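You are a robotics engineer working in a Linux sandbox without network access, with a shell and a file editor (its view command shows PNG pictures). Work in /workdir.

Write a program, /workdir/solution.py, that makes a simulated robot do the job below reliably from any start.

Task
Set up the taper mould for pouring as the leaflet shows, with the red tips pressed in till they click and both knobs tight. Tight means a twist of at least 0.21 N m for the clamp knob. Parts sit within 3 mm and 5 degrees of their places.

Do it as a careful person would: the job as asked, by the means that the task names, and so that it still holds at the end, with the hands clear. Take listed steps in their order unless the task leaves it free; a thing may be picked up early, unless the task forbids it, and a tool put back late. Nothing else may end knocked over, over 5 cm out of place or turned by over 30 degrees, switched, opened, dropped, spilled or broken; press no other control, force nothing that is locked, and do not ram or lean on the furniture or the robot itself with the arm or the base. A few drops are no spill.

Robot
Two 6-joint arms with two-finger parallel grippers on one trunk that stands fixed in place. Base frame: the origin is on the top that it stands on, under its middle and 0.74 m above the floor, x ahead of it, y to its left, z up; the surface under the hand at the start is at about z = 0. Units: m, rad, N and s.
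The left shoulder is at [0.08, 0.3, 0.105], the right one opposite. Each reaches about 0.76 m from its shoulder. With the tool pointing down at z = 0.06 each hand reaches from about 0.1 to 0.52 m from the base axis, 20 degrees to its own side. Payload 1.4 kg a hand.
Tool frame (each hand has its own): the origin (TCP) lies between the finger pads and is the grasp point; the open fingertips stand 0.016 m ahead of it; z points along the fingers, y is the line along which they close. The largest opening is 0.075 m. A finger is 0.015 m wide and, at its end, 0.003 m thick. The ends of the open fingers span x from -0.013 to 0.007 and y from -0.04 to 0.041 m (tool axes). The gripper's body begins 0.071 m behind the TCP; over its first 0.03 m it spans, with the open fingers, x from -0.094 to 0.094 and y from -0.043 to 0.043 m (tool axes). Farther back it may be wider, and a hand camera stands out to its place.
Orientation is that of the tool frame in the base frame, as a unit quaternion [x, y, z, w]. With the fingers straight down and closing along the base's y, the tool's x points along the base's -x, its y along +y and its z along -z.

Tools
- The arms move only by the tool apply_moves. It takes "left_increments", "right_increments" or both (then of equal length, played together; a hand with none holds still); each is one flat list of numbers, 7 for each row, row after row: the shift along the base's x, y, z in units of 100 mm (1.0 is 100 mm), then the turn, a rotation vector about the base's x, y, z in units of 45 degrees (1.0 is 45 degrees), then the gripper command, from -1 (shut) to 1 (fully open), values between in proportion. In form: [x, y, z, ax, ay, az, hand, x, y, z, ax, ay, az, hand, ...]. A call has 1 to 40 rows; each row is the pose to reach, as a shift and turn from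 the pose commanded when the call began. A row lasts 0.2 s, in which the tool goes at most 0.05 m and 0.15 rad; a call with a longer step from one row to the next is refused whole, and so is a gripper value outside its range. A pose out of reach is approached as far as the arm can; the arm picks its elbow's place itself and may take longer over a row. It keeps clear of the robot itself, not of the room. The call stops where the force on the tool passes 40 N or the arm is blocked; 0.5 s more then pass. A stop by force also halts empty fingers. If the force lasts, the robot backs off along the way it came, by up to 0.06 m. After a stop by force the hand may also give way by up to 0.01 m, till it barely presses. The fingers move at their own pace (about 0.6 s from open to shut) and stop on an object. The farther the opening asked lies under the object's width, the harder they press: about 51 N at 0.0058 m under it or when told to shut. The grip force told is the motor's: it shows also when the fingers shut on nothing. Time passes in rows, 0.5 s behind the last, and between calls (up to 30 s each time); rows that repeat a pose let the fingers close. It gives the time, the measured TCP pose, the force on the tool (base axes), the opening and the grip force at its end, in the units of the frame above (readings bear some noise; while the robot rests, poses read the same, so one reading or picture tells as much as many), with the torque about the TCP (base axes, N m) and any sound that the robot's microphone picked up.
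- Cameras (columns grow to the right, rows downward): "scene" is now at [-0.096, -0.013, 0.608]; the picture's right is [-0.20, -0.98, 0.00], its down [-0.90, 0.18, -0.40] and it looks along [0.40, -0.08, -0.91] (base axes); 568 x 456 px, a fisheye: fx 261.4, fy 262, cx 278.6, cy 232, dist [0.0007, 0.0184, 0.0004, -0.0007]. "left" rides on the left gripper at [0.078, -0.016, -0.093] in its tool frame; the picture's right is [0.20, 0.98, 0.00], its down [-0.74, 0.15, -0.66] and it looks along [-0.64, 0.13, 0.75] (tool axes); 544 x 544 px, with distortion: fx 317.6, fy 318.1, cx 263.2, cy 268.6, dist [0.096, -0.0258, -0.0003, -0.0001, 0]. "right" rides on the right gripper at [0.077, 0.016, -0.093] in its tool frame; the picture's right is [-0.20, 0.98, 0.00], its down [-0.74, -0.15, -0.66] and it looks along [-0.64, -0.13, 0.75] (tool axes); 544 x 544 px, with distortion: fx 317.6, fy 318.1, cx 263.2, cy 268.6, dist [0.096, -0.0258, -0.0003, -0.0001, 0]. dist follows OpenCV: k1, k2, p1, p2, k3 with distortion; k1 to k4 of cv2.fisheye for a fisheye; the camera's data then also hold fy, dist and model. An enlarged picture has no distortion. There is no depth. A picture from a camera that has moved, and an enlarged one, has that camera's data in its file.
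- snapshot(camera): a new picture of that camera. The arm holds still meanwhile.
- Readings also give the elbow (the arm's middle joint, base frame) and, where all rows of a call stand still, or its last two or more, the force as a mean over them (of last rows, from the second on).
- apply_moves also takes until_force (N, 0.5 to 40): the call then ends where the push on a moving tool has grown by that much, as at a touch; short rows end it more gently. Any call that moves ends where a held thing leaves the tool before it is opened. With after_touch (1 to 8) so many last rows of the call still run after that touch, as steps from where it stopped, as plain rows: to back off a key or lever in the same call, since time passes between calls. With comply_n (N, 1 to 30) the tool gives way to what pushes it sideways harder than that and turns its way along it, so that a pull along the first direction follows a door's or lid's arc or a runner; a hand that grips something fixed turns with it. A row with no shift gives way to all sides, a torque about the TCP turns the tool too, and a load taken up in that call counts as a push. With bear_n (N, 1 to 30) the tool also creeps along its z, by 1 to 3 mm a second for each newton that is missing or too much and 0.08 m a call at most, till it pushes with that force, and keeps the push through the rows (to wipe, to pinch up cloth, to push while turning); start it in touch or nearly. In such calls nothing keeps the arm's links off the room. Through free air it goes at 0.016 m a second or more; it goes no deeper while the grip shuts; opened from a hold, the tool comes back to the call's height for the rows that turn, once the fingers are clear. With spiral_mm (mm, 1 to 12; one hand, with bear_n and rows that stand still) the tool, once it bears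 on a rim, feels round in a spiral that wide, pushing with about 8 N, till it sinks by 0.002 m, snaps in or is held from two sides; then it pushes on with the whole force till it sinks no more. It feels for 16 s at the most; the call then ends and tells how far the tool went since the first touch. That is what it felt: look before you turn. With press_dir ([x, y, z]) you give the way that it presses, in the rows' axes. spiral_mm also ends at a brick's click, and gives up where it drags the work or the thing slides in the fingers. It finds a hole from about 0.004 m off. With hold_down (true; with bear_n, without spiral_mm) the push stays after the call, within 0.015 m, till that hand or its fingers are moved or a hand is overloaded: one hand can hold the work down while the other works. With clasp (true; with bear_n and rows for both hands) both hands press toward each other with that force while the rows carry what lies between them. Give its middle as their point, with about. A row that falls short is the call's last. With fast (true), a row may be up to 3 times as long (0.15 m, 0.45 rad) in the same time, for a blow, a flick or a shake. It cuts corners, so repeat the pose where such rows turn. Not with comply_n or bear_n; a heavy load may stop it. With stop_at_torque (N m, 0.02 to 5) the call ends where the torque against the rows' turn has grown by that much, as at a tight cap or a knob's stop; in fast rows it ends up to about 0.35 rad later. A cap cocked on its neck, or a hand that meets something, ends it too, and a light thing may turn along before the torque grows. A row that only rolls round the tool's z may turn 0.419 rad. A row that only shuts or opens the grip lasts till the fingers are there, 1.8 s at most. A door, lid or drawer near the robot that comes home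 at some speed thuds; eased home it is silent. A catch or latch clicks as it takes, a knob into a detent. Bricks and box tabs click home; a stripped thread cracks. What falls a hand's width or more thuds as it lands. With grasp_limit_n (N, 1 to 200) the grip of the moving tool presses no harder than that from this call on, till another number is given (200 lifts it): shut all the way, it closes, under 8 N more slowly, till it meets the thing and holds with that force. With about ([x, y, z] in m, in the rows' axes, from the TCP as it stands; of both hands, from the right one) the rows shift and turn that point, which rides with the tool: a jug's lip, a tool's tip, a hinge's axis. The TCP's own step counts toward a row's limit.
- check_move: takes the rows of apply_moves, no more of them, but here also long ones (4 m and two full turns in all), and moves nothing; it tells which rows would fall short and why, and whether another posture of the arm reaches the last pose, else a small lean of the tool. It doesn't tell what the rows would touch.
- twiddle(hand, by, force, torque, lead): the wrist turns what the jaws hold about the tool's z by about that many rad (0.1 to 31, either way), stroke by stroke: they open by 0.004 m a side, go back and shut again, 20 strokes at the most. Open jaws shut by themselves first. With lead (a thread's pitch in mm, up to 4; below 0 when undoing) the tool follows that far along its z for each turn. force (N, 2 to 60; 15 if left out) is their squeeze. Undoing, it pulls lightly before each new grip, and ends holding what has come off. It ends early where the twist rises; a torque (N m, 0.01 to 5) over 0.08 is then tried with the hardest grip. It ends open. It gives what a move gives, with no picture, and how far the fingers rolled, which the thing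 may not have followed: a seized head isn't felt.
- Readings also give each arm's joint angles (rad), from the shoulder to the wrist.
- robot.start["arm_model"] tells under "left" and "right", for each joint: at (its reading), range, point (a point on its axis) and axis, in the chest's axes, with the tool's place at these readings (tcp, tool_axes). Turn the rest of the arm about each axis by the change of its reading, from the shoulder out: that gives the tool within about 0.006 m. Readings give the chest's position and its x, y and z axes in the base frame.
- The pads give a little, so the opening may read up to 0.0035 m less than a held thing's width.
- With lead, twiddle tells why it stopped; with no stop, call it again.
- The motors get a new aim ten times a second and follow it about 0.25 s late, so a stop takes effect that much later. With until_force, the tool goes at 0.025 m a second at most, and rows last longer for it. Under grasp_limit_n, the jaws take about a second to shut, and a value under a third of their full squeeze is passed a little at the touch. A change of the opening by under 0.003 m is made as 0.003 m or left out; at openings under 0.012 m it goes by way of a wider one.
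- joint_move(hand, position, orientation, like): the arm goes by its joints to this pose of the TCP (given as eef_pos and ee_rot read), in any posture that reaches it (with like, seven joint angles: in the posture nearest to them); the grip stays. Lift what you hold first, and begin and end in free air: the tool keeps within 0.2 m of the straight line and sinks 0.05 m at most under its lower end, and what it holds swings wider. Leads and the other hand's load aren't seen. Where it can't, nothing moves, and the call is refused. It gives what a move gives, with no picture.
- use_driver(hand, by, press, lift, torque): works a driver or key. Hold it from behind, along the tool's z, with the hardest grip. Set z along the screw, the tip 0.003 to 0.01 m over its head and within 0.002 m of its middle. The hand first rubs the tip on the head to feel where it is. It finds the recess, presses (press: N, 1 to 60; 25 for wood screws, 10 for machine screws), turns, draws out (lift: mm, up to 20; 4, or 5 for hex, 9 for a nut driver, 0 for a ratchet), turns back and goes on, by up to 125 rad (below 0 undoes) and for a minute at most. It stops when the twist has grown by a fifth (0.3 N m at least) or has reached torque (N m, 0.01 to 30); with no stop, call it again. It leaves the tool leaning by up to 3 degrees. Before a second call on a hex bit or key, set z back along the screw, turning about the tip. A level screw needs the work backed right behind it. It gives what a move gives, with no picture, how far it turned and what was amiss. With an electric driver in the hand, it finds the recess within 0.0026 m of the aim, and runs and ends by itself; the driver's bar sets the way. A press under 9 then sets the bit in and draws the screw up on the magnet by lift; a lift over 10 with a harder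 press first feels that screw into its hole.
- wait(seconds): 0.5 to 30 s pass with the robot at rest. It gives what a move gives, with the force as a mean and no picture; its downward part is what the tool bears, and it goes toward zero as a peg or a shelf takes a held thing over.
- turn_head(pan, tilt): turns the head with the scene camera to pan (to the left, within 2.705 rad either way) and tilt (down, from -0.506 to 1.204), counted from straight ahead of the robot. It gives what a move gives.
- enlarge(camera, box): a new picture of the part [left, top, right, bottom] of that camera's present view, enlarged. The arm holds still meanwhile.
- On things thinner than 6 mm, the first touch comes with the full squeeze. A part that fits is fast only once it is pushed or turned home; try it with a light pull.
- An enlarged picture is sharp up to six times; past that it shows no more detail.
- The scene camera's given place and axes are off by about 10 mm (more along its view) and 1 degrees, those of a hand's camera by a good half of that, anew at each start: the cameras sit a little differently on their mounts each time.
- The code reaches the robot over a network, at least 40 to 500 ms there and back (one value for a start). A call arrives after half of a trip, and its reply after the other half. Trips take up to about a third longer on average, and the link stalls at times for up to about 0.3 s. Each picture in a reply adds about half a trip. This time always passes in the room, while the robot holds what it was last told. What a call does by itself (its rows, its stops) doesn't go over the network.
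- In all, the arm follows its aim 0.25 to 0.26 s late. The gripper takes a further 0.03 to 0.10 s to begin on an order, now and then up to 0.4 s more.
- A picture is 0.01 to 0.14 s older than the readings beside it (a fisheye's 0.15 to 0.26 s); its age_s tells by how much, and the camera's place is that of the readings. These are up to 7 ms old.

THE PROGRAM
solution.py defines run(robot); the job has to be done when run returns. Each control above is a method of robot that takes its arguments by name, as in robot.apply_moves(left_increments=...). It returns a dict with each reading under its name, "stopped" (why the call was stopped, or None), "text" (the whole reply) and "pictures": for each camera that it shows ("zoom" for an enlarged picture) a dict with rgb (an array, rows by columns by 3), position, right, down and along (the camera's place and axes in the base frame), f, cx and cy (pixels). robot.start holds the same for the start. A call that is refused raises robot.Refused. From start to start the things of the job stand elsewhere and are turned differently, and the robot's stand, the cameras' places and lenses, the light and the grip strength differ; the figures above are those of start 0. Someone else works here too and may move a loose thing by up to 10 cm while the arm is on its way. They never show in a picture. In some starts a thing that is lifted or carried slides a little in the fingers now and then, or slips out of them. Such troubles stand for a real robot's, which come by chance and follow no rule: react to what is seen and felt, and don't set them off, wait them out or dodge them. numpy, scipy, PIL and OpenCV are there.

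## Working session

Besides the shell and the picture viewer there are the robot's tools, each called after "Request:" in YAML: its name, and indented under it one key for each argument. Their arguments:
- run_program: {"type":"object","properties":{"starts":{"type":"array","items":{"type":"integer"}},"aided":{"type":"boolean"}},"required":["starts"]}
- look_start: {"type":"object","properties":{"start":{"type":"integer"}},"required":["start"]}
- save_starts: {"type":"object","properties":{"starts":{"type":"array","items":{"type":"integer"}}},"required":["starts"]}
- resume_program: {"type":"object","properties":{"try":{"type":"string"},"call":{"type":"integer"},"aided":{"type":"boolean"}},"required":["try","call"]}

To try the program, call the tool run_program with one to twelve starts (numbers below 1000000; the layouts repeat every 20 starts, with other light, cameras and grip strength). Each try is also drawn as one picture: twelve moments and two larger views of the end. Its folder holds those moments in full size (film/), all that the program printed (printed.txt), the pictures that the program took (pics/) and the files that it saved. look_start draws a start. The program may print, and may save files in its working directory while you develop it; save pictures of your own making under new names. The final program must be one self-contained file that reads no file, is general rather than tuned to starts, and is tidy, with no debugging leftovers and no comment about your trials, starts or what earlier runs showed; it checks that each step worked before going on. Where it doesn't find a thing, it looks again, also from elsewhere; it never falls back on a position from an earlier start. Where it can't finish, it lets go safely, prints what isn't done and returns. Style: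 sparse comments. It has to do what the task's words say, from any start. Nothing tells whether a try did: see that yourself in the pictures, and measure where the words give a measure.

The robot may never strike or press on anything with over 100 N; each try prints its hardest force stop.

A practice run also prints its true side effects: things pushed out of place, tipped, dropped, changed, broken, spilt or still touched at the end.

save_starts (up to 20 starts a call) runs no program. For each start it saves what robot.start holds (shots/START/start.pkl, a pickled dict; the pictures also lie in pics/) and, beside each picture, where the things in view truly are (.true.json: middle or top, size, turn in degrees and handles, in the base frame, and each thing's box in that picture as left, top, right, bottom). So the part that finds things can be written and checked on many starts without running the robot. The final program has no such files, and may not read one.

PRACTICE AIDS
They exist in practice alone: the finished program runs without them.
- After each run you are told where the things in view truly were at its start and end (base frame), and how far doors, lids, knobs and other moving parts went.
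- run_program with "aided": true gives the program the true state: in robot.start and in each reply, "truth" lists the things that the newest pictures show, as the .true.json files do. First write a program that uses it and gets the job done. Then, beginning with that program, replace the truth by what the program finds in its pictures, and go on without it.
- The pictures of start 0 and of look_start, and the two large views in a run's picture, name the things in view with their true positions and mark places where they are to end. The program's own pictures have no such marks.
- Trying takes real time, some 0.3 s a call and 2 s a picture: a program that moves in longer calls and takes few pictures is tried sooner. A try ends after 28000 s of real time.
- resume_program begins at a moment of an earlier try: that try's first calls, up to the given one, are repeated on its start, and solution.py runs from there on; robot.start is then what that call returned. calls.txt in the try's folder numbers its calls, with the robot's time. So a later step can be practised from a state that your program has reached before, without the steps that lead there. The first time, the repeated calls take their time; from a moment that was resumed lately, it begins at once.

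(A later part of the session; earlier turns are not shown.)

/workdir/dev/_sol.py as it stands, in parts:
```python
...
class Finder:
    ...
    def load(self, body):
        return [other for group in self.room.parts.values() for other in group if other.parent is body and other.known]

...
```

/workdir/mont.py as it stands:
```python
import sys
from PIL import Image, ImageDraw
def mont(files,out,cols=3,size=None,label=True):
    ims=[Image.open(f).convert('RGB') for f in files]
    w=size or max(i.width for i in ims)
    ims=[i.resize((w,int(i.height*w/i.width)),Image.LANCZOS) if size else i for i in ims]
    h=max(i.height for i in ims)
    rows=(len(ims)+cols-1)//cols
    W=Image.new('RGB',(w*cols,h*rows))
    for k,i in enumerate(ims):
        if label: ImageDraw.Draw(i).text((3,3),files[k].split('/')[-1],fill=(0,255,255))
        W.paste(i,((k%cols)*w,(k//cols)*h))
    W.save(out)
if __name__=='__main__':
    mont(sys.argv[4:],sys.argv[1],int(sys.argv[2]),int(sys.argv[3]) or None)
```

```bash
cd /workdir/runs/038_start97; sed -n 701,832p notes.txt | cut -c1-200 | grep -v 'travel' | awk '/see#/{print substr($0,1,140);next}{print}'
```

```text
[593 744s] ==== PLAN trough left cost 1.7 lean 20 0.0
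[595 751s]   see#334 left trough n=230 shown=0.71 share=0.97 chi=2 [ 0.1 -0.5 -0.7] [-0.   0.1  0. ]
[595 751s]   see#335 left trough n=192 shown=0.61 share=0.77 chi=9 [40.1 -0.  -0.2] [-0.  0.  0.]
[595 751s]   see#336 left trough n=230 shown=0.71 share=0.97 chi=9 [40.1 -0.  -0.1] [-0.  0. -0.]
[595 751s]   see#337 left trough n=260 shown=0.84 share=0.71 chi=0 [-0.1 -0.  -0. ] [-0. -0.  0.]
[595 751s]   see#338 left trough n=284 shown=0.94 share=0.49 chi=1 [-0.1 -0.   0. ] [-0. -0.  0.]
[595 751s]   see#339 left trough n=230 shown=0.71 share=0.97 chi=0 [ 0.1 -0.  -0.1] [-0.  0. -0.]
[595 751s]   alias trough 0.97 182.7, 0.97 182.7
[595 751s]     trough [462.9 333.1  13.9] yaw 89.8 tilt 0.1 sd [0.5 0.4 0.1] true [469. 331.  14.] 89.0 0
[597 754s]   see#340 left trough n=210 shown=0.71 share=0.91 chi=1 [ 0.4 -0.2  0. ] [-0. -0.  0.]
[597 754s] at grip [ 1.4  -0.23  0.75]
[599 756s]   see#341 left trough n=209 shown=0.70 share=0.91 chi=2 [-0.   0.1 -0.4] [ 0.  0. -0.]
[599 756s] at grip [ 0.95 -0.42  0.54]
[600 758s] shut 51.9 42.1
[602 759s]   see#342 left trough n=205 shown=0.69 share=0.89 chi=1 [ 0.1  0.3 -0. ] [-0.1 -0.  -0.2]
[602 759s] in hand [ 1.34 -0.31  1.7 ] [-0.21 -0.06 -0.06] gap 51.9 true [0.468, 0.331, 0.021] [0.006, 0.036] 1
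[605 768s]   see#343 left trough n=205 shown=0.69 share=0.87 chi=0 [ 0.   0.  -0.1] [-0. -0. -0.]
[606 768s]   see#344 left trough n=205 shown=0.69 share=0.86 chi=0 [ 0.  0. -0.] [-0. -0. -0.]
[607 768s]   see#345 scene base n=249 shown=0.46 share=0.62 chi=3 [-0.   0.1  0. ] [-0. -0.  0.]
[607 768s]   see#346 scene base n=248 shown=0.46 share=0.62 chi=3 [-0.1  0.3 -0.1] [-0.1 -0.   0.1]
[607 768s]   see#347 scene trough n=215 shown=0.64 share=0.99 chi=1 [ 0.1  0.3 -0. ] [ 0.1 -0.1  0.1]
[607 768s] hover [-0.7  0.  20.8] [-0.   0.3 -0.1] F [2.2, -2.4, -1.4] Mz 0.07 gap 51.9  true [0.209, 0.079, 0.151] [0.137, 0.166] 0
[608 770s]   land [ 0.8 -0.3  9.9] [-0.  -0.3 -0. ] F [0.8, -1.2, -1.6] Mz 0.03 gap 51.9  true [0.209, 0.077, 0.14] [0.125, 0.156] 1
[610 771s]   see#348 left trough n=205 shown=0.69 share=0.88 chi=0 [ 0.  0. -0.] [-0.  -0.2 -0. ]
[610 771s]   lower 0 [ 1.1 -0.4  8. ] [ 0.1 -0.9 -0.1] F [1.1, 0.0, 0.5] Mz 0.06 gap 51.9  true [0.209, 0.077, 0.139] [0.121, 0.156] 1
[612 773s]   see#349 left trough n=202 shown=0.68 share=0.89 chi=0 [ 0.1 -0.  -0. ] [-0.  -0.2 -0. ]
[612 773s]   lower 2 [-0.7  0.2  2.6] [0.  0.2 0.1] F [1.0, -0.8, 0.2] Mz -0.03 gap 51.9  true [0.209, 0.079, 0.133] [0.119, 0.147] 0
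[613 775s]   lower 1 [-0.3 -0.1 -0.5] [ 0.2 -0.5  0.1] F [0.6, 0.2, 2.6] Mz -0.03 gap 51.9  true [0.209, 0.079, 0.13] [0.116, 0.144] 0
[614 776s]   lower 2 [-0.3 -0.4 -0.7] [ 0.2 -0.5 -0.1] F [1.0, 0.3, 7.8] Mz 0.1 gap 51.9  true [0.209, 0.079, 0.13] [0.116, 0.144] 0
[616 777s]   see#350 left trough n=192 shown=0.68 share=0.97 chi=1 [-0.2  0.   0.1] [0.  0.7 0. ]
[617 777s]   see#351 left trough n=192 shown=0.68 share=0.96 chi=0 [-0. -0.  0.] [0. 0. 0.]
[618 777s]   see#352 scene base n=215 shown=0.40 share=0.57 chi=3 [-0.   0.1 -0.1] [-0. -0.  0.]
[618 777s]   see#353 scene base n=214 shown=0.40 share=0.57 chi=3 [-0.   0.2 -0.1] [-0.1  0.   0.1]
[618 777s]   see#354 scene trough n=193 shown=0.57 share=0.98 chi=2 [-0.1  0.5 -0.1] [ 0.2 -0.   0.2]
[618 777s] down [-0.5  0.1 -0.3] [0.4 0.1 0.2] F [-1.0, 0.6, -3.4] Mz -0.01 gap 51.9  true [0.209, 0.079, 0.13] [0.116, 0.144] 0
[620 780s]   see#355 left trough n=216 shown=0.69 share=0.98 chi=1 [0.1 0.7 0.2] [-0.3 -0.2  0.1]
[620 780s] released [-0.4  0.7 -0.2] [ 0.  -0.   0.2] F [-0.3, -0.6, -2.3] Mz 0.04 gap 59.7  true [0.209, 0.079, 0.13] [0.116, 0.144] 0
[620 780s] SEATED trough 
[622 785s]   see#356 scene base n=528 shown=1.00 share=0.83 chi=5 [-0.1 -0.  -0.1] [ 0.1 -0.1  0. ]
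[623 785s]   see#357 scene trough n=316 shown=0.93 share=0.99 chi=1 [-0.4  0.2 -0.5] [ 0.2 -0.   0.1]
[623 785s] INSPECT trough True [-0.41  0.14 -0.53] True true [0.209, 0.079, 0.13] [0.116, 0.144] 0
[628 785s] ==== PLAN knob right cost 7.2 lean 38 -0.148
[630 792s]   see#358 right knob n=107 shown=1.00 share=0.83 chi=5 [-0.4  1.3 -1.1] [0.2 0.1 0.1]
[630 792s]     knob [ 237.  -158.7   12.2] yaw 21.2 tilt 0.0 sd [0.5 0.3 0.1]
[632 794s]   see#359 right knob n=107 shown=1.00 share=0.62 chi=3 [-0.2  0.2 -0.4] [-0.  0. -0.]
[632 794s] at grip [-2.71 -0.42  0.38]
[634 796s]   see#360 right knob n=109 shown=1.00 share=0.51 chi=1 [-0.   0.3  0. ] [ 0. -0.  0.]
[634 796s] at grip [1.32 0.86 1.46]
[635 798s] shut 32.099999999999994 27.0
[637 800s]   see#361 right knob n=103 shown=0.94 share=0.50 chi=1 [ 0.  -0.4  0.3] [-0.1 -0.3  0.2]
[637 800s]   see#362 right knob n=103 shown=0.94 share=0.51 chi=0 [ 0.  -0.3  0.3] [-0.1 -0.4  0.3]
[637 800s]   see#363 right knob n=103 shown=0.94 share=0.50 chi=0 [ 0.2 -0.6  0.1] [ 0.3 -0.   0.2]
[637 800s] in hand [0.78 0.25 2.9 ] [0.38 0.25 0.07] gap 32.1
[638 806s] strokes -48.70141258611998 40.10704565915763 88.80845824527762
[640 807s]   see#364 right base n=111 shown=0.23 share=0.71 chi=4 [0.8 1.4 0.3] [ 0.1 -0.  -0.1]
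[640 807s]   see#365 right knob n=102 shown=0.94 share=0.77 chi=1 [-0.  0. -0.] [-0.1 -0.2  0.2]
[641 807s]   see#366 right knob n=102 shown=0.94 share=0.78 chi=0 [-0.   0.   0.1] [-0.  -0.   0.1]
[642 807s]   see#367 scene base n=398 shown=0.75 share=0.80 chi=5 [-0.1 -0.  -0.1] [ 0.1 -0.1  0. ]
[642 807s] hover [ 0.5  0.  12.6] [-0.  -0.2  0.3] F [0.9, 3.4, 1.2] Mz -0.03 gap 32.1 
[643 811s]   land [-0.1 -0.4  1.2] [-0.3  0.  -0.1] F [1.0, 4.8, 2.9] Mz 0.0 gap 32.1 
[644 812s]   lower 0 [-0.6 -0.8  0.9] [-0.5 -0.1 -0.2] F [0.4, 0.7, -1.2] Mz -0.05 gap 32.1 
[646 812s]   see#368 right base n=102 shown=0.22 share=0.73 chi=3 [0.3 0.6 0.6] [ 0.  0. -0.]
[646 812s]   see#369 right knob n=104 shown=0.95 share=0.77 chi=2 [-0.3  0.3 -0.6] [0.4 0.1 0.2]
[647 812s]   see#370 right knob n=103 shown=0.94 share=0.77 chi=1 [-0.   0.1  0.1] [ 0.1 -0.   0.1]
[648 812s]   see#371 scene base n=379 shown=0.72 share=0.79 chi=4 [-0.1 -0.  -0.1] [ 0.  -0.1  0. ]
[648 812s] down [-0.9 -0.6  0.2] [ 0.1 -0.1  0.1] F [0.9, 2.3, -0.7] Mz -0.03 gap 32.1 
[649 816s] engage [-0.4  0.1  0. ] [  0.    0.4 -47.8] F [0.7, -4.9, 0.0] Mz 0.09 gap 32.1 
[650 817s] pull [-1.  -0.7  1.6] [  0.4   0.8 -48.9] F [1.0, 2.4, 1.7] Mz 0.01 gap 32.1 
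[653 825s] stroke 0 z 130.43 yaw -48 [0.4, -5.2, -0.7] 0.07 31.2 
[655 829s]   see#372 right base n=171 shown=0.46 share=0.62 chi=6 [0.3 1.2 0.3] [ 0.   0.  -0.2]
[655 829s]   see#373 right base n=173 shown=0.47 share=0.71 chi=2 [-0.1  0.2  0.3] [-0.1 -0.  -0.5]
[656 829s]   see#374 right knob n=108 shown=1.00 share=0.78 chi=0 [-0.  -0.1  0.1] [-0.3  0.2  1.4]
[656 829s]   knob at [-147.95   -0.05  130.23] reckoned 130.1223533962504
[657 834s] stroke 1 z 130.12 yaw -48 [-0.1, -4.3, -0.8] 0.08 30.9 
[659 843s] stroke 2 z 129.82 yaw -47 [-0.7, -1.9, 1.4] 0.11 30.9 
[661 850s] stroke 3 z 129.51 yaw -48 [-0.5, -3.5, -2.0] 0.07 31.2 
[663 860s] stroke 4 z 129.21 yaw -48 [0.2, -7.4, -1.5] 0.1 31.8 
[665 869s] stroke 5 z 128.90 yaw -48 [0.4, -6.1, -2.7] 0.1 31.5 
[667 872s]   see#375 right base n=170 shown=0.47 share=0.63 chi=2 [ 0.6 -0.4  0.4] [-0.1 -0.1  0. ]
[667 872s]   see#376 right base n=170 shown=0.47 share=0.69 chi=2 [ 0.4 -0.4  0.4] [-0.1 -0.1  0. ]
[668 872s]   see#377 right knob n=107 shown=1.00 share=0.71 chi=0 [ 0.1 -0.1  0.1] [-0.1 -0.2 -0.7]
[668 872s]   knob at [-147.98   -0.06  128.73] reckoned 128.59752046942083
[669 878s] stroke 6 z 128.60 yaw -48 [1.4, -7.3, -3.3] 0.11 31.5 
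[671 886s] stroke 7 z 128.29 yaw -48 [0.4, -4.7, -3.1] 0.1 31.8 
[673 894s] stroke 8 z 127.99 yaw -48 [-0.3, -5.1, -1.6] 0.12 31.2 
[675 902s] stroke 9 z 127.68 yaw -48 [-0.2, 3.1, 4.7] 0.03 31.2 
[677 910s] stroke 10 z 127.38 yaw -48 [0.2, -6.1, 0.0] 0.09 31.2 
[679 914s]   see#378 right base n=168 shown=0.47 share=0.67 chi=1 [-0.4 -0.2  0.2] [-0.   0.   0.1]
[680 914s]   see#379 right knob n=100 shown=0.93 share=0.74 chi=0 [ 0.  -0.   0.1] [ 0.2 -0.2 -0.5]
[680 914s]   knob at [-148.     -0.01  127.2 ] reckoned 127.0698228968502
[681 920s] stroke 11 z 127.07 yaw -48 [1.4, -3.6, 1.3] 0.08 31.5 
[683 929s] stroke 12 z 126.76 yaw -48 [-1.4, 3.1, 4.8] 0.02 30.9 
[685 937s] stroke 13 z 126.46 yaw -47 [1.5, 1.1, 0.3] 0.09 31.2 
[687 945s] stroke 14 z 126.15 yaw -48 [0.2, 0.6, 0.0] 0.07 31.2 
[689 953s] stroke 15 z 125.85 yaw -48 [0.8, -5.6, -2.3] 0.06 31.5 
[691 956s]   see#380 right base n=162 shown=0.48 share=0.72 chi=1 [-0.6  0.1  0. ] [-0.   0.   0.1]
[692 956s]   see#381 right knob n=97 shown=0.90 share=0.76 chi=0 [-0.   0.1  0.1] [ 0.1  0.2 -0.7]
[692 956s]   knob at [-147.97   -0.04  125.61] reckoned 125.5450852342084
[693 962s] stroke 16 z 125.55 yaw -48 [-0.6, 1.3, 1.3] 0.06 31.2 
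[695 970s] stroke 17 z 125.24 yaw -48 [-0.8, -4.4, -1.9] 0.1 31.2 
[697 978s] stroke 18 z 124.94 yaw -48 [0.6, 0.0, 0.0] 0.1 31.5 
[699 987s] stroke 19 z 124.63 yaw -47 [0.3, -5.7, -4.0] 0.06 31.8 
[701 996s] stroke 20 z 124.33 yaw -48 [0.1, -0.2, 2.0] 0.1 31.2 
[703 999s]   see#382 right base n=156 shown=0.46 share=0.66 chi=0 [-0.2  0.2 -0. ] [-0.  0.  0.]
[704 999s]   see#383 right knob n=99 shown=0.93 share=0.76 chi=2 [ 0.3 -0.2  3.2] [-0.2 -0.1 -0.4]
[704 999s]   knob at [-147.99    0.22  127.23] reckoned 124.02184611214182
[705 1003s] stroke 21 z 127.23 yaw 6 [0.8, -0.5, -1.0] 0.06 31.2 
[707 1010s] stroke 22 z 127.11 yaw -48 [0.0, -6.3, -0.6] 0.09 30.599999999999998 
[709 1018s] stroke 23 z 126.80 yaw -48 [0.0, 2.0, 2.4] 0.03 30.3 
[711 1027s] stroke 24 z 126.50 yaw -48 [0.2, -3.9, -3.8] 0.07 31.5 
[713 1036s] stroke 25 z 126.19 yaw -48 [-1.6, 1.6, 3.3] 0.08 30.599999999999998 
[715 1040s]   see#384 right base n=162 shown=0.46 share=0.38 chi=1 [-0.1 -0.4  0.1] [-0.1 -0.   0.1]
[715 1040s]   see#385 right base n=164 shown=0.46 share=0.49 chi=17 [-2.  -1.7 -1.9] [-0.2 -0.6 -0.5]
[716 1040s]   see#386 right knob n=95 shown=0.89 share=0.70 chi=1 [ 0.2 -0.1 -2.5] [-0.2  0.1 -0.9]
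[716 1040s]   knob at [-147.99    0.02  123.63] reckoned 125.88627030863256
[717 1045s] stroke 26 z 125.89 yaw -48 [0.1, -5.1, -1.7] 0.1 30.599999999999998 
[719 1054s] stroke 27 z 125.58 yaw -48 [-0.5, 0.6, 0.3] 0.07 31.2 
[721 1062s] stroke 28 z 125.28 yaw -48 [0.0, -5.9, -2.8] 0.06 30.9 
[723 1070s] stroke 29 z 124.97 yaw -48 [-0.3, -4.1, -1.9] 0.08 30.599999999999998 
[725 1078s] stroke 30 z 124.67 yaw -48 [0.4, 2.7, 3.2] 0.06 31.2 
[727 1082s]   see#387 right base n=157 shown=0.47 share=0.49 chi=14 [ 1.3 -0.4 -2.1] [-0.2 -0.4 -0.1]
[727 1082s]   see#388 right base n=159 shown=0.46 share=0.53 chi=19 [-1.1 -1.4 -2.2] [-0.2 -0.6 -0.4]
[728 1082s]   see#389 right knob n=96 shown=0.90 share=0.73 chi=0 [-0.1 -0.  -0.1] [0.1 0.1 1. ]
[728 1082s]   knob at [-148.04   -0.    124.24] reckoned 124.36096128846707
[729 1087s] stroke 31 z 124.36 yaw -48 [0.4, -5.3, 0.0] 0.1 31.2 
[731 1097s] stroke 32 z 124.06 yaw -4 [1.6, 2.9, 1.8] 0.06 31.5 
[731 1097s] SCREWED False 123.90177813020973 turned 1879.7018991964642
```

View /workdir/runs/038_start97/film.png

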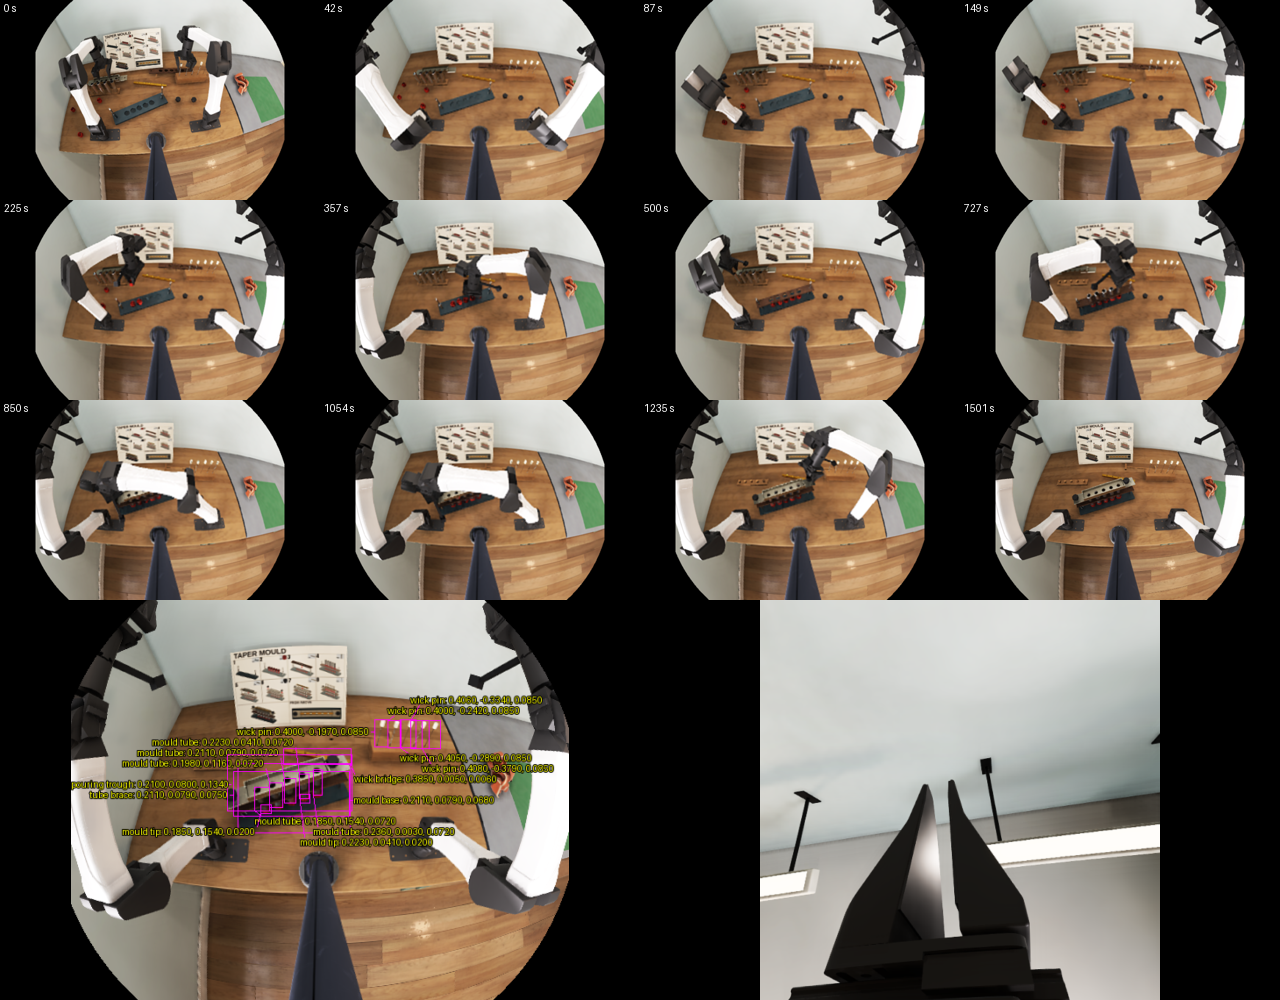

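```bash
cd /workdir; python3 mont.py /tmp/m.png 3 480 runs/038_start97/see0381.jpg runs/038_start97/see0383.jpg runs/038_start97/see0386.jpg runs/038_start97/see0389.jpg runs/038_start97/see0399.jpg runs/038_start97/see0437.jpg; for r in runs/038_start* runs/034_start*; do echo $r $(grep -h 'knob at' $r/notes.txt | sed -E 's/.*\[ *[-0-9.]+ +[-0-9.]+ +([0-9.]+) *\] reckoned ([0-9.]+).*/\1 \2/' | awk '{printf "%.1f ", $1-$2}'); done
```

```text
runs/038_start80 -0.1 0.0 -0.0 -0.1 -0.1 -0.2 -0.1 0.1 -0.0 0.0
runs/038_start82 0.1 -0.0 0.1 0.3 0.3 0.3 0.2 -0.1 -0.0 0.4
runs/038_start84 -0.0 -0.0 -0.0 0.3 0.2 0.2 0.3 0.2 -0.3 -0.1
runs/038_start88 0.1 0.1 0.1 0.4 0.3 0.2 0.1 -0.1 0.4
runs/038_start91
runs/038_start92 0.6 0.0 -0.0 0.2 0.2 0.2 0.1 0.1 -0.2 -0.0 0.2
runs/038_start93 -0.1 -0.1 -0.1 0.3 0.4 0.3 0.2 -0.1 0.8
runs/038_start94 0.1 0.1 0.1 0.3 0.2 0.1 0.5 -0.1 0.1 0.6
runs/038_start95 0.0 0.1 0.1 0.2 0.1 0.1 -0.0 -0.0 0.0 0.0 0.0
runs/038_start97 0.1 0.1 0.1 0.1 3.2 -2.3 -0.1 0.0 -0.0
runs/038_start98 -0.0 -0.1 0.0 0.0
runs/038_start99 0.1 0.1 0.1 0.1 0.2 0.2 0.1 0.1 0.3
runs/034_start60
runs/034_start64
runs/034_start68
runs/034_start69 0.2 0.2 0.2 -0.1 0.0 0.0 -0.0 -0.0 0.1 0.3
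runs/034_start70 0.4 0.3 -0.0 -0.0 -0.1 0.0 -0.1 -0.2 0.1 -0.1
runs/034_start72
runs/034_start73 0.0 0.0 -0.1
runs/034_start74
runs/034_start75
runs/034_start76 0.0 0.1 0.0 0.3 0.3 0.2 0.2 -0.2 0.6
runs/034_start77
runs/034_start79
```

View /tmp/m.png

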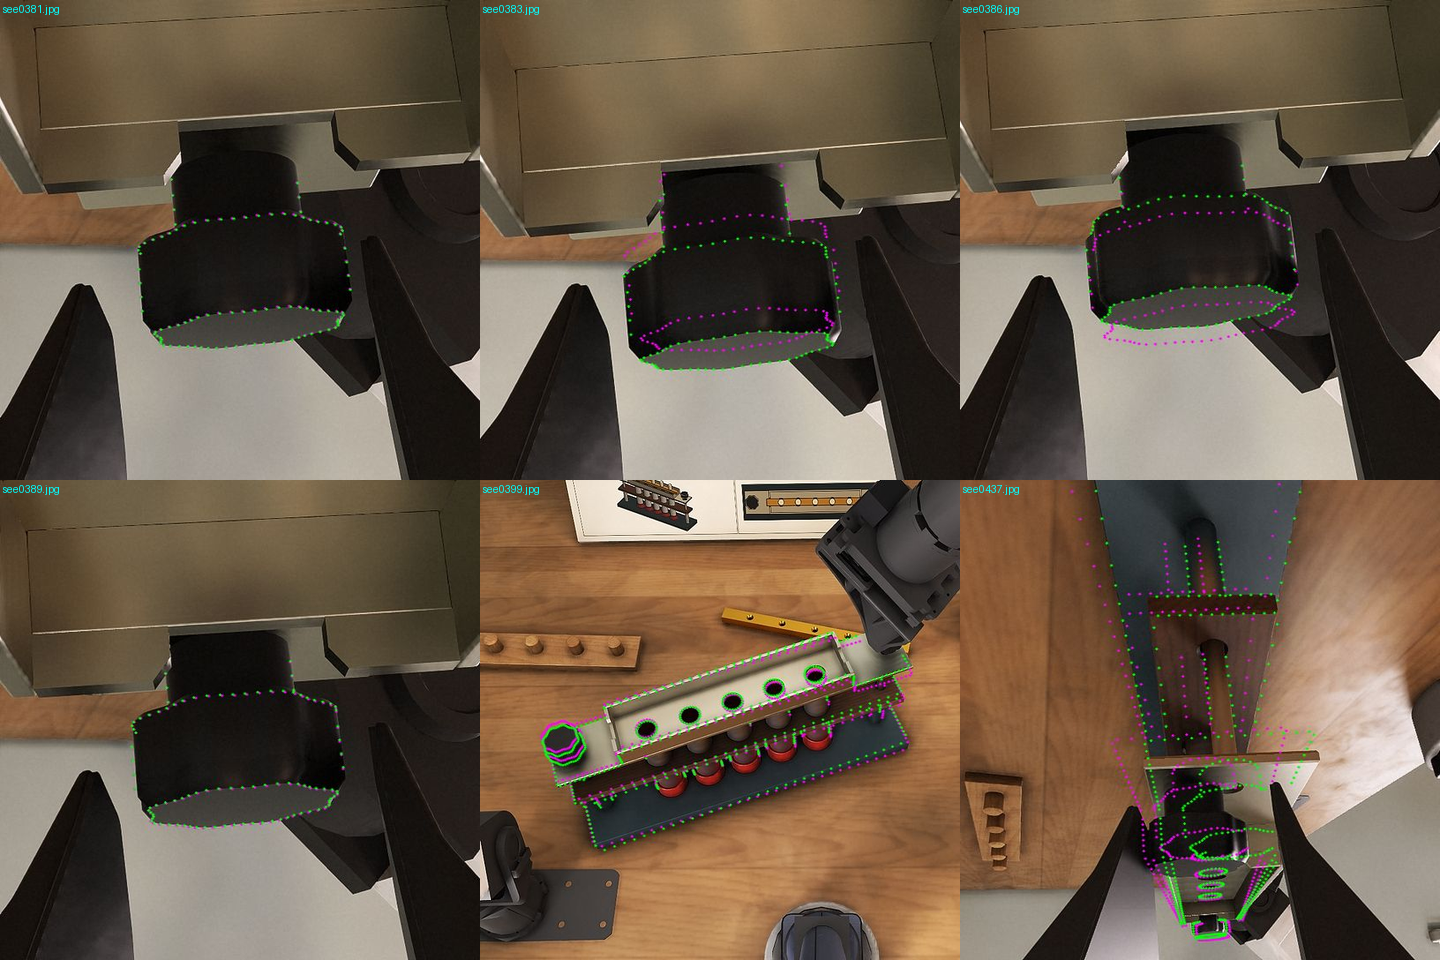

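```bash
cd /workdir/dev; cat calls.py; sed -n 1,80p hooks.py; sed -n 60,200p ../src/3_vision.py | grep -n -A32 'class Camera'; grep -n -A22 'class View' ../src/3_vision.py
```

```text
import sys; sys.path.insert(0,'/workdir/dev')
import pickle,numpy as np
np.set_printoptions(precision=1,suppress=True,linewidth=200)
f=open(f'/workdir/runs/{sys.argv[1]}/log.pkl','rb'); a,b=int(sys.argv[2]),int(sys.argv[3]); base=None
while True:
    try: e=pickle.load(f)
    except EOFError: break
    if a<=e['n']<=b and e['name']=='apply_moves':
        r,kw=e['r'],e['kw']; h='left' if 'left_increments' in kw else 'right'; rows=np.reshape(kw[h+'_increments'],(-1,7))
        print(e['n'],'%.1f'%r['time'],h[0],len(rows),'d',rows[-1,:3]*100,rows[-1,3:6]*45,'g %.2f'%rows[-1,6],{k:v for k,v in kw.items() if 'incr' not in k} or '','pos',np.array(r[h+'_eef_pos'])*1000,'F',r[h+'_ft_force'],'M',r[h+'_moment'],'gap %.1f'%(r[h+'_finger_gap']*1000),r[h+'_grip_force'],r['stopped'] or '')


# ================================================================ dev hooks
import os, pickle, time, sys
np.set_printoptions(precision=2, suppress=True, linewidth=200)
OPT = {}
DEV = dict(rec=None, log=None, k=0, dir='.')


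def note(*a):
    if DEV['log'] is None:
        DEV['log'] = open(DEV['dir'] + '/notes.txt', 'w')
    r = DEV['rec']
    print(f'[{r.n} {r.t:.0f}s]' if r else '', *a, file=DEV['log'], flush=True)


def trace(view, body, M, x, edges, shown, share, surprise, A, z):
    DEV['k'] += 1
    arm = view.camera.parent
    with open(DEV['dir'] + '/fits.pkl', 'ab') as f:
        pickle.dump(dict(k=DEV['k'], n=DEV['rec'].n, cam=view.camera.name, kind=body.kind.name, slot=int(body.slots[0]), M=M, x=x, A=A, z=z, lens=view.camera.lens, share=share, shown=shown, world=body.world(), camT=view.camera.T,
                         q=arm and arm.q, way=arm and arm.way, sent=arm and arm.sent, held=bool(arm and arm.held), truth=DEV['rec'].truth), f)
    note(f'  see#{DEV["k"]} {view.camera.name} {body.kind.name} n={len(edges)} shown={shown:.2f} share={share:.2f} chi={surprise:.0f}',
         (x[:3] / MM).round(1), (x[3:6] / DEG).round(1))
    if share > 0.4:
        uv, normal, J, scale = view.project(M, x, edges)
        d, s = view.nearest_edges(uv, normal, edges['cue'], max(3, round(np.median(scale) * 1.2 * MM)))
        with open(DEV['dir'] + '/res.pkl', 'ab') as f:
            pickle.dump((DEV['k'], view.camera.name, body.kind.name, edges, (d / scale / MM).astype('f4'), s.astype('f4'), scale.astype('f4')), f)
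    if OPT.get('draw', True):
        im = view.rgb[..., ::-1].copy()
        for X, c in ((np.zeros(7), (255, 0, 255)), (x, (0, 255, 0))):
            for p in view.project(M, X, edges)[0]:
                if np.abs(p).max() < 2000:
                    cv2.circle(im, tuple(np.rint(p * 8).astype(int).tolist()), 7, c, -1, cv2.LINE_AA, 3)
        cv2.imwrite(f'{DEV["dir"]}/see{DEV["k"]:04d}.jpg', im, [cv2.IMWRITE_JPEG_QUALITY, 80])


NAMES = dict(base='mould base', tip='mould tip', brace='tube brace', tube='mould tube', trough='pouring trough',
             knob='clamp knob', bridge='wick bridge', pin='wick pin')


def state(room, only=None):
    truth = DEV['rec'].truth
    for b in room.bodies():
        if only is not None and b not in only:
            continue
        m = b.middle()
        c = [t for t in truth if t['name'] == NAMES.get(b.kind.name)]
        t = min(c, key=lambda t: length(t['centre'] - m)) if c else None
        sd = np.sqrt(np.diag(b.against(None) @ room.belief.P @ b.against(None).T))
        note('   ', b.kind.name, (m / MM).round(1), 'yaw %.1f tilt %.1f' % (yaw_of(b.world()) / DEG, tilt_of(b.world()) / DEG), 'sd', (sd[:3] / MM).round(1),
             *(('true', (np.array(t['centre']) / MM).round(), t['yaw'], t['tilt']) if t and length(t['centre'] - m) < 0.05 else ()))


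class Rec:
    def __init__(s, robot):
        s.r, s.Refused, s.start, s.n, s.t, s.truth = robot, robot.Refused, robot.start, 0, 0.0, []
        s.f = None if type(robot).__name__ == 'Replay' else open('log.pkl', 'wb')
        DEV['rec'] = s
        s.put('start', {}, robot.start)

    def put(s, name, kw, r):
        s.t = r.get('time', s.t)
        t = r.get('truth')
        if t:
            s.truth = t['things'] if isinstance(t, dict) else t
        if s.f:
            d = dict(r, pictures={c: dict(p, rgb=None) for c, p in r.get('pictures', {}).items()})
            pickle.dump(dict(n=s.n, name=name, kw=kw, r=d, tag=''), s.f)
            s.f.flush()

    def __getattr__(s, name):
        if name.startswith('__'):
        f = getattr(s.r, name)

        def g(**kw):
            r = f(**kw)
            s.n += 1
5:class View:
6-    """An enlarged picture and the camera that took it."""
7-
8-    def __init__(self, picture, camera):
9-        self.rgb, self.camera = np.asarray(picture["rgb"]), camera
10-        self.nominal, self.c = picture["f"], np.array([picture["cx"], picture["cy"]])
11-        self.size = np.array(self.rgb.shape[1::-1])
12-        self.soft = cv2.GaussianBlur(self.rgb.astype(np.float32), (0, 0), 0.8)
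13-        small = cv2.pyrDown(self.soft)
14-        level = cv2.GaussianBlur(small, (0, 0), 2) + 14
15-        self.slopes = [cv2.Sobel(small, -1, 1 - k, k) / 4 / level for k in (0, 1)]
16-
17-    @property
18-    def f(self):
19-        return self.nominal * (1 + self.camera.lens)
20-
21-    def pixel(self, P):
22-        return self.c + self.f * P[..., :2] / np.maximum(P[..., 2:], 0.005)
23-
24-    def inside(self, uv, border=3):
25-        return ((uv > border) & (uv < self.size - 1 - border)).all(-1)
26-
27-    def sample(self, uv, image=None):
```

```bash
cd /workdir/dev; grep -n -B2 -A30 'class Camera' ../src/3_vision.py; cat > t_cam.py <<'E'
import sys,pickle,numpy as np
np.set_printoptions(precision=1,suppress=True,linewidth=200)
f=open(f'/workdir/runs/{sys.argv[1]}/log.pkl','rb'); a,b=int(sys.argv[2]),int(sys.argv[3]); h=sys.argv[4]
while True:
    try: e=pickle.load(f)
    except EOFError: break
    if a<=e['n']<=b:
        r=e['r']; p=r.get('pictures',{}).get('zoom')
        print(e['n'],e['name'],r.get('time'),e['kw'].get('camera',''),'eef',np.array(r.get(h+'_eef_pos',[0,0,0]))*1000,'cam',p and np.array(p['position'])*1000, p and p.get('age_s'), r.get(h+'_ft_force'), r.get(h+'_joint angles'), [k for k in r if k!='pictures'] if e['n']==a else '')
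E
python3 t_cam.py 038_start97 700 706 right; python3 t_cam.py 038_start97 714 717 right
```

```text
253-
254-
255:class Camera(Frame):
256-    def __init__(self, belief, name, picture, arm=None):
257-        T = inv(arm.sent) @ camera_pose(picture) if arm else camera_pose(picture)
258-        super().__init__(belief, T, np.r_[np.diag(spread(5, 0.6, 9) if arm else spread(9, 1, 15)), 0.004], arm)
259-        self.name, self.lens, self.size = name, 0.0, np.array(np.shape(picture["rgb"])[1::-1])
260-        self.f, self.c, self.k = picture["f"], np.array([picture["cx"], picture["cy"]]), picture["dist"][:2]
261-        self.fisheye = picture.get("model") == "fisheye"
262-
263-    def nudge(self, dx):
264-        super().nudge(dx)
265-        self.lens += dx[6]
266-
267-    def pixel(self, points, T=None):
268-        """Where points lie in the plain, distorted picture."""
269-        P = at(inv(self.world() if T is None else T), points)
270-        a = np.minimum(np.arctan2(length(P[..., :2]), P[..., 2]), 1.3 if self.fisheye else 0.95)
271-        r = a if self.fisheye else np.tan(a)
272-        return self.c + self.f * unit(P[..., :2]) * (r * (1 + self.k[0] * r ** 2 + self.k[1] * r ** 4))[..., None]
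273-
274-    def box(self, points, border):
275-        """The square of the plain picture that takes in the points."""
276-        uv = np.clip(self.pixel(points), 0, self.size)
277-        side = np.clip(np.ptp(uv, axis=0).max() + 2 * border, self.size[0] / (6 if self.fisheye else 3), self.size.min())
278-        corner = np.clip((uv.min(0) + uv.max(0) - side) / 2, 0, self.size - side)
279-        return [int(v) for v in (*corner, *(corner + side))]
700 apply_moves 990.5  eef [169.2 221.3 162.6] cam None None [-2.5, -5.5, -2.8] [1.274, 0.81, 0.0, 0.604, 1.232, 1.087, -0.846] ['stopped', 'text', 'time', 'left_eef_pos', 'left_ee_rot', 'left_ft_force', 'left_moment', 'left_finger_gap', 'left_grip_force', 'left_joint angles', 'left_elbow', 'right_eef_pos', 'right_ee_rot', 'right_ft_force', 'right_moment', 'right_finger_gap', 'right_grip_force', 'right_joint angles', 'right_elbow', "right joints allow a turn about the tool's z of", 'chest position', 'chest axes', 'head pan, tilt', 'truth']
701 apply_moves 995.6  eef [157.2 216.7 164.7] cam None None [0.1, -0.2, 2.0] [1.491, 0.81, 0.0, 0.595, 1.243, 2.066, 0.665] 
702 apply_moves 998.8  eef [169.  221.9 162.5] cam None None [-1.9, -4.5, -2.8] [1.276, 0.826, 0.0, 0.572, 1.251, 1.093, -0.838] 
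703 enlarge None right eef [0 0 0] cam [225.1 116.  186.7] 0.089 None None 
704 enlarge None right eef [0 0 0] cam [225.1 116.2 183.8] 0.089 None None 
705 apply_moves 1002.6  eef [163.5 218.7 161.8] cam None None [0.8, -0.5, -1.0] [1.356, 0.588, 0.0, 1.014, 0.871, 1.454, -0.237] 
706 apply_moves 1004.8  eef [169.8 221.1 163.6] cam None None [-2.0, -5.2, -3.1] [1.272, 0.819, 0.0, 0.585, 1.246, 1.087, -0.84] 
714 apply_moves 1040.1  eef [169.2 220.1 164.3] cam None None [0.4, 1.7, -0.2] [1.272, 0.817, 0.0, 0.581, 1.251, 1.086, -0.843] ['stopped', 'text', 'time', 'left_eef_pos', 'left_ee_rot', 'left_ft_force', 'left_moment', 'left_finger_gap', 'left_grip_force', 'left_joint angles', 'left_elbow', 'right_eef_pos', 'right_ee_rot', 'right_ft_force', 'right_moment', 'right_finger_gap', 'right_grip_force', 'right_joint angles', 'right_elbow', "right joints allow a turn about the tool's z of", 'chest position', 'chest axes', 'head pan, tilt', 'truth']
715 enlarge None right eef [0 0 0] cam [225.7 114.5 187.9] 0.104 None None 
716 enlarge None right eef [0 0 0] cam [225.7 114.5 187.8] 0.112 None None 
717 apply_moves 1045.3  eef [156.9 216.3 164.9] cam None None [0.1, -5.1, -1.7] [1.491, 0.822, 0.0, 0.571, 1.262, 2.065, 0.667] 
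```

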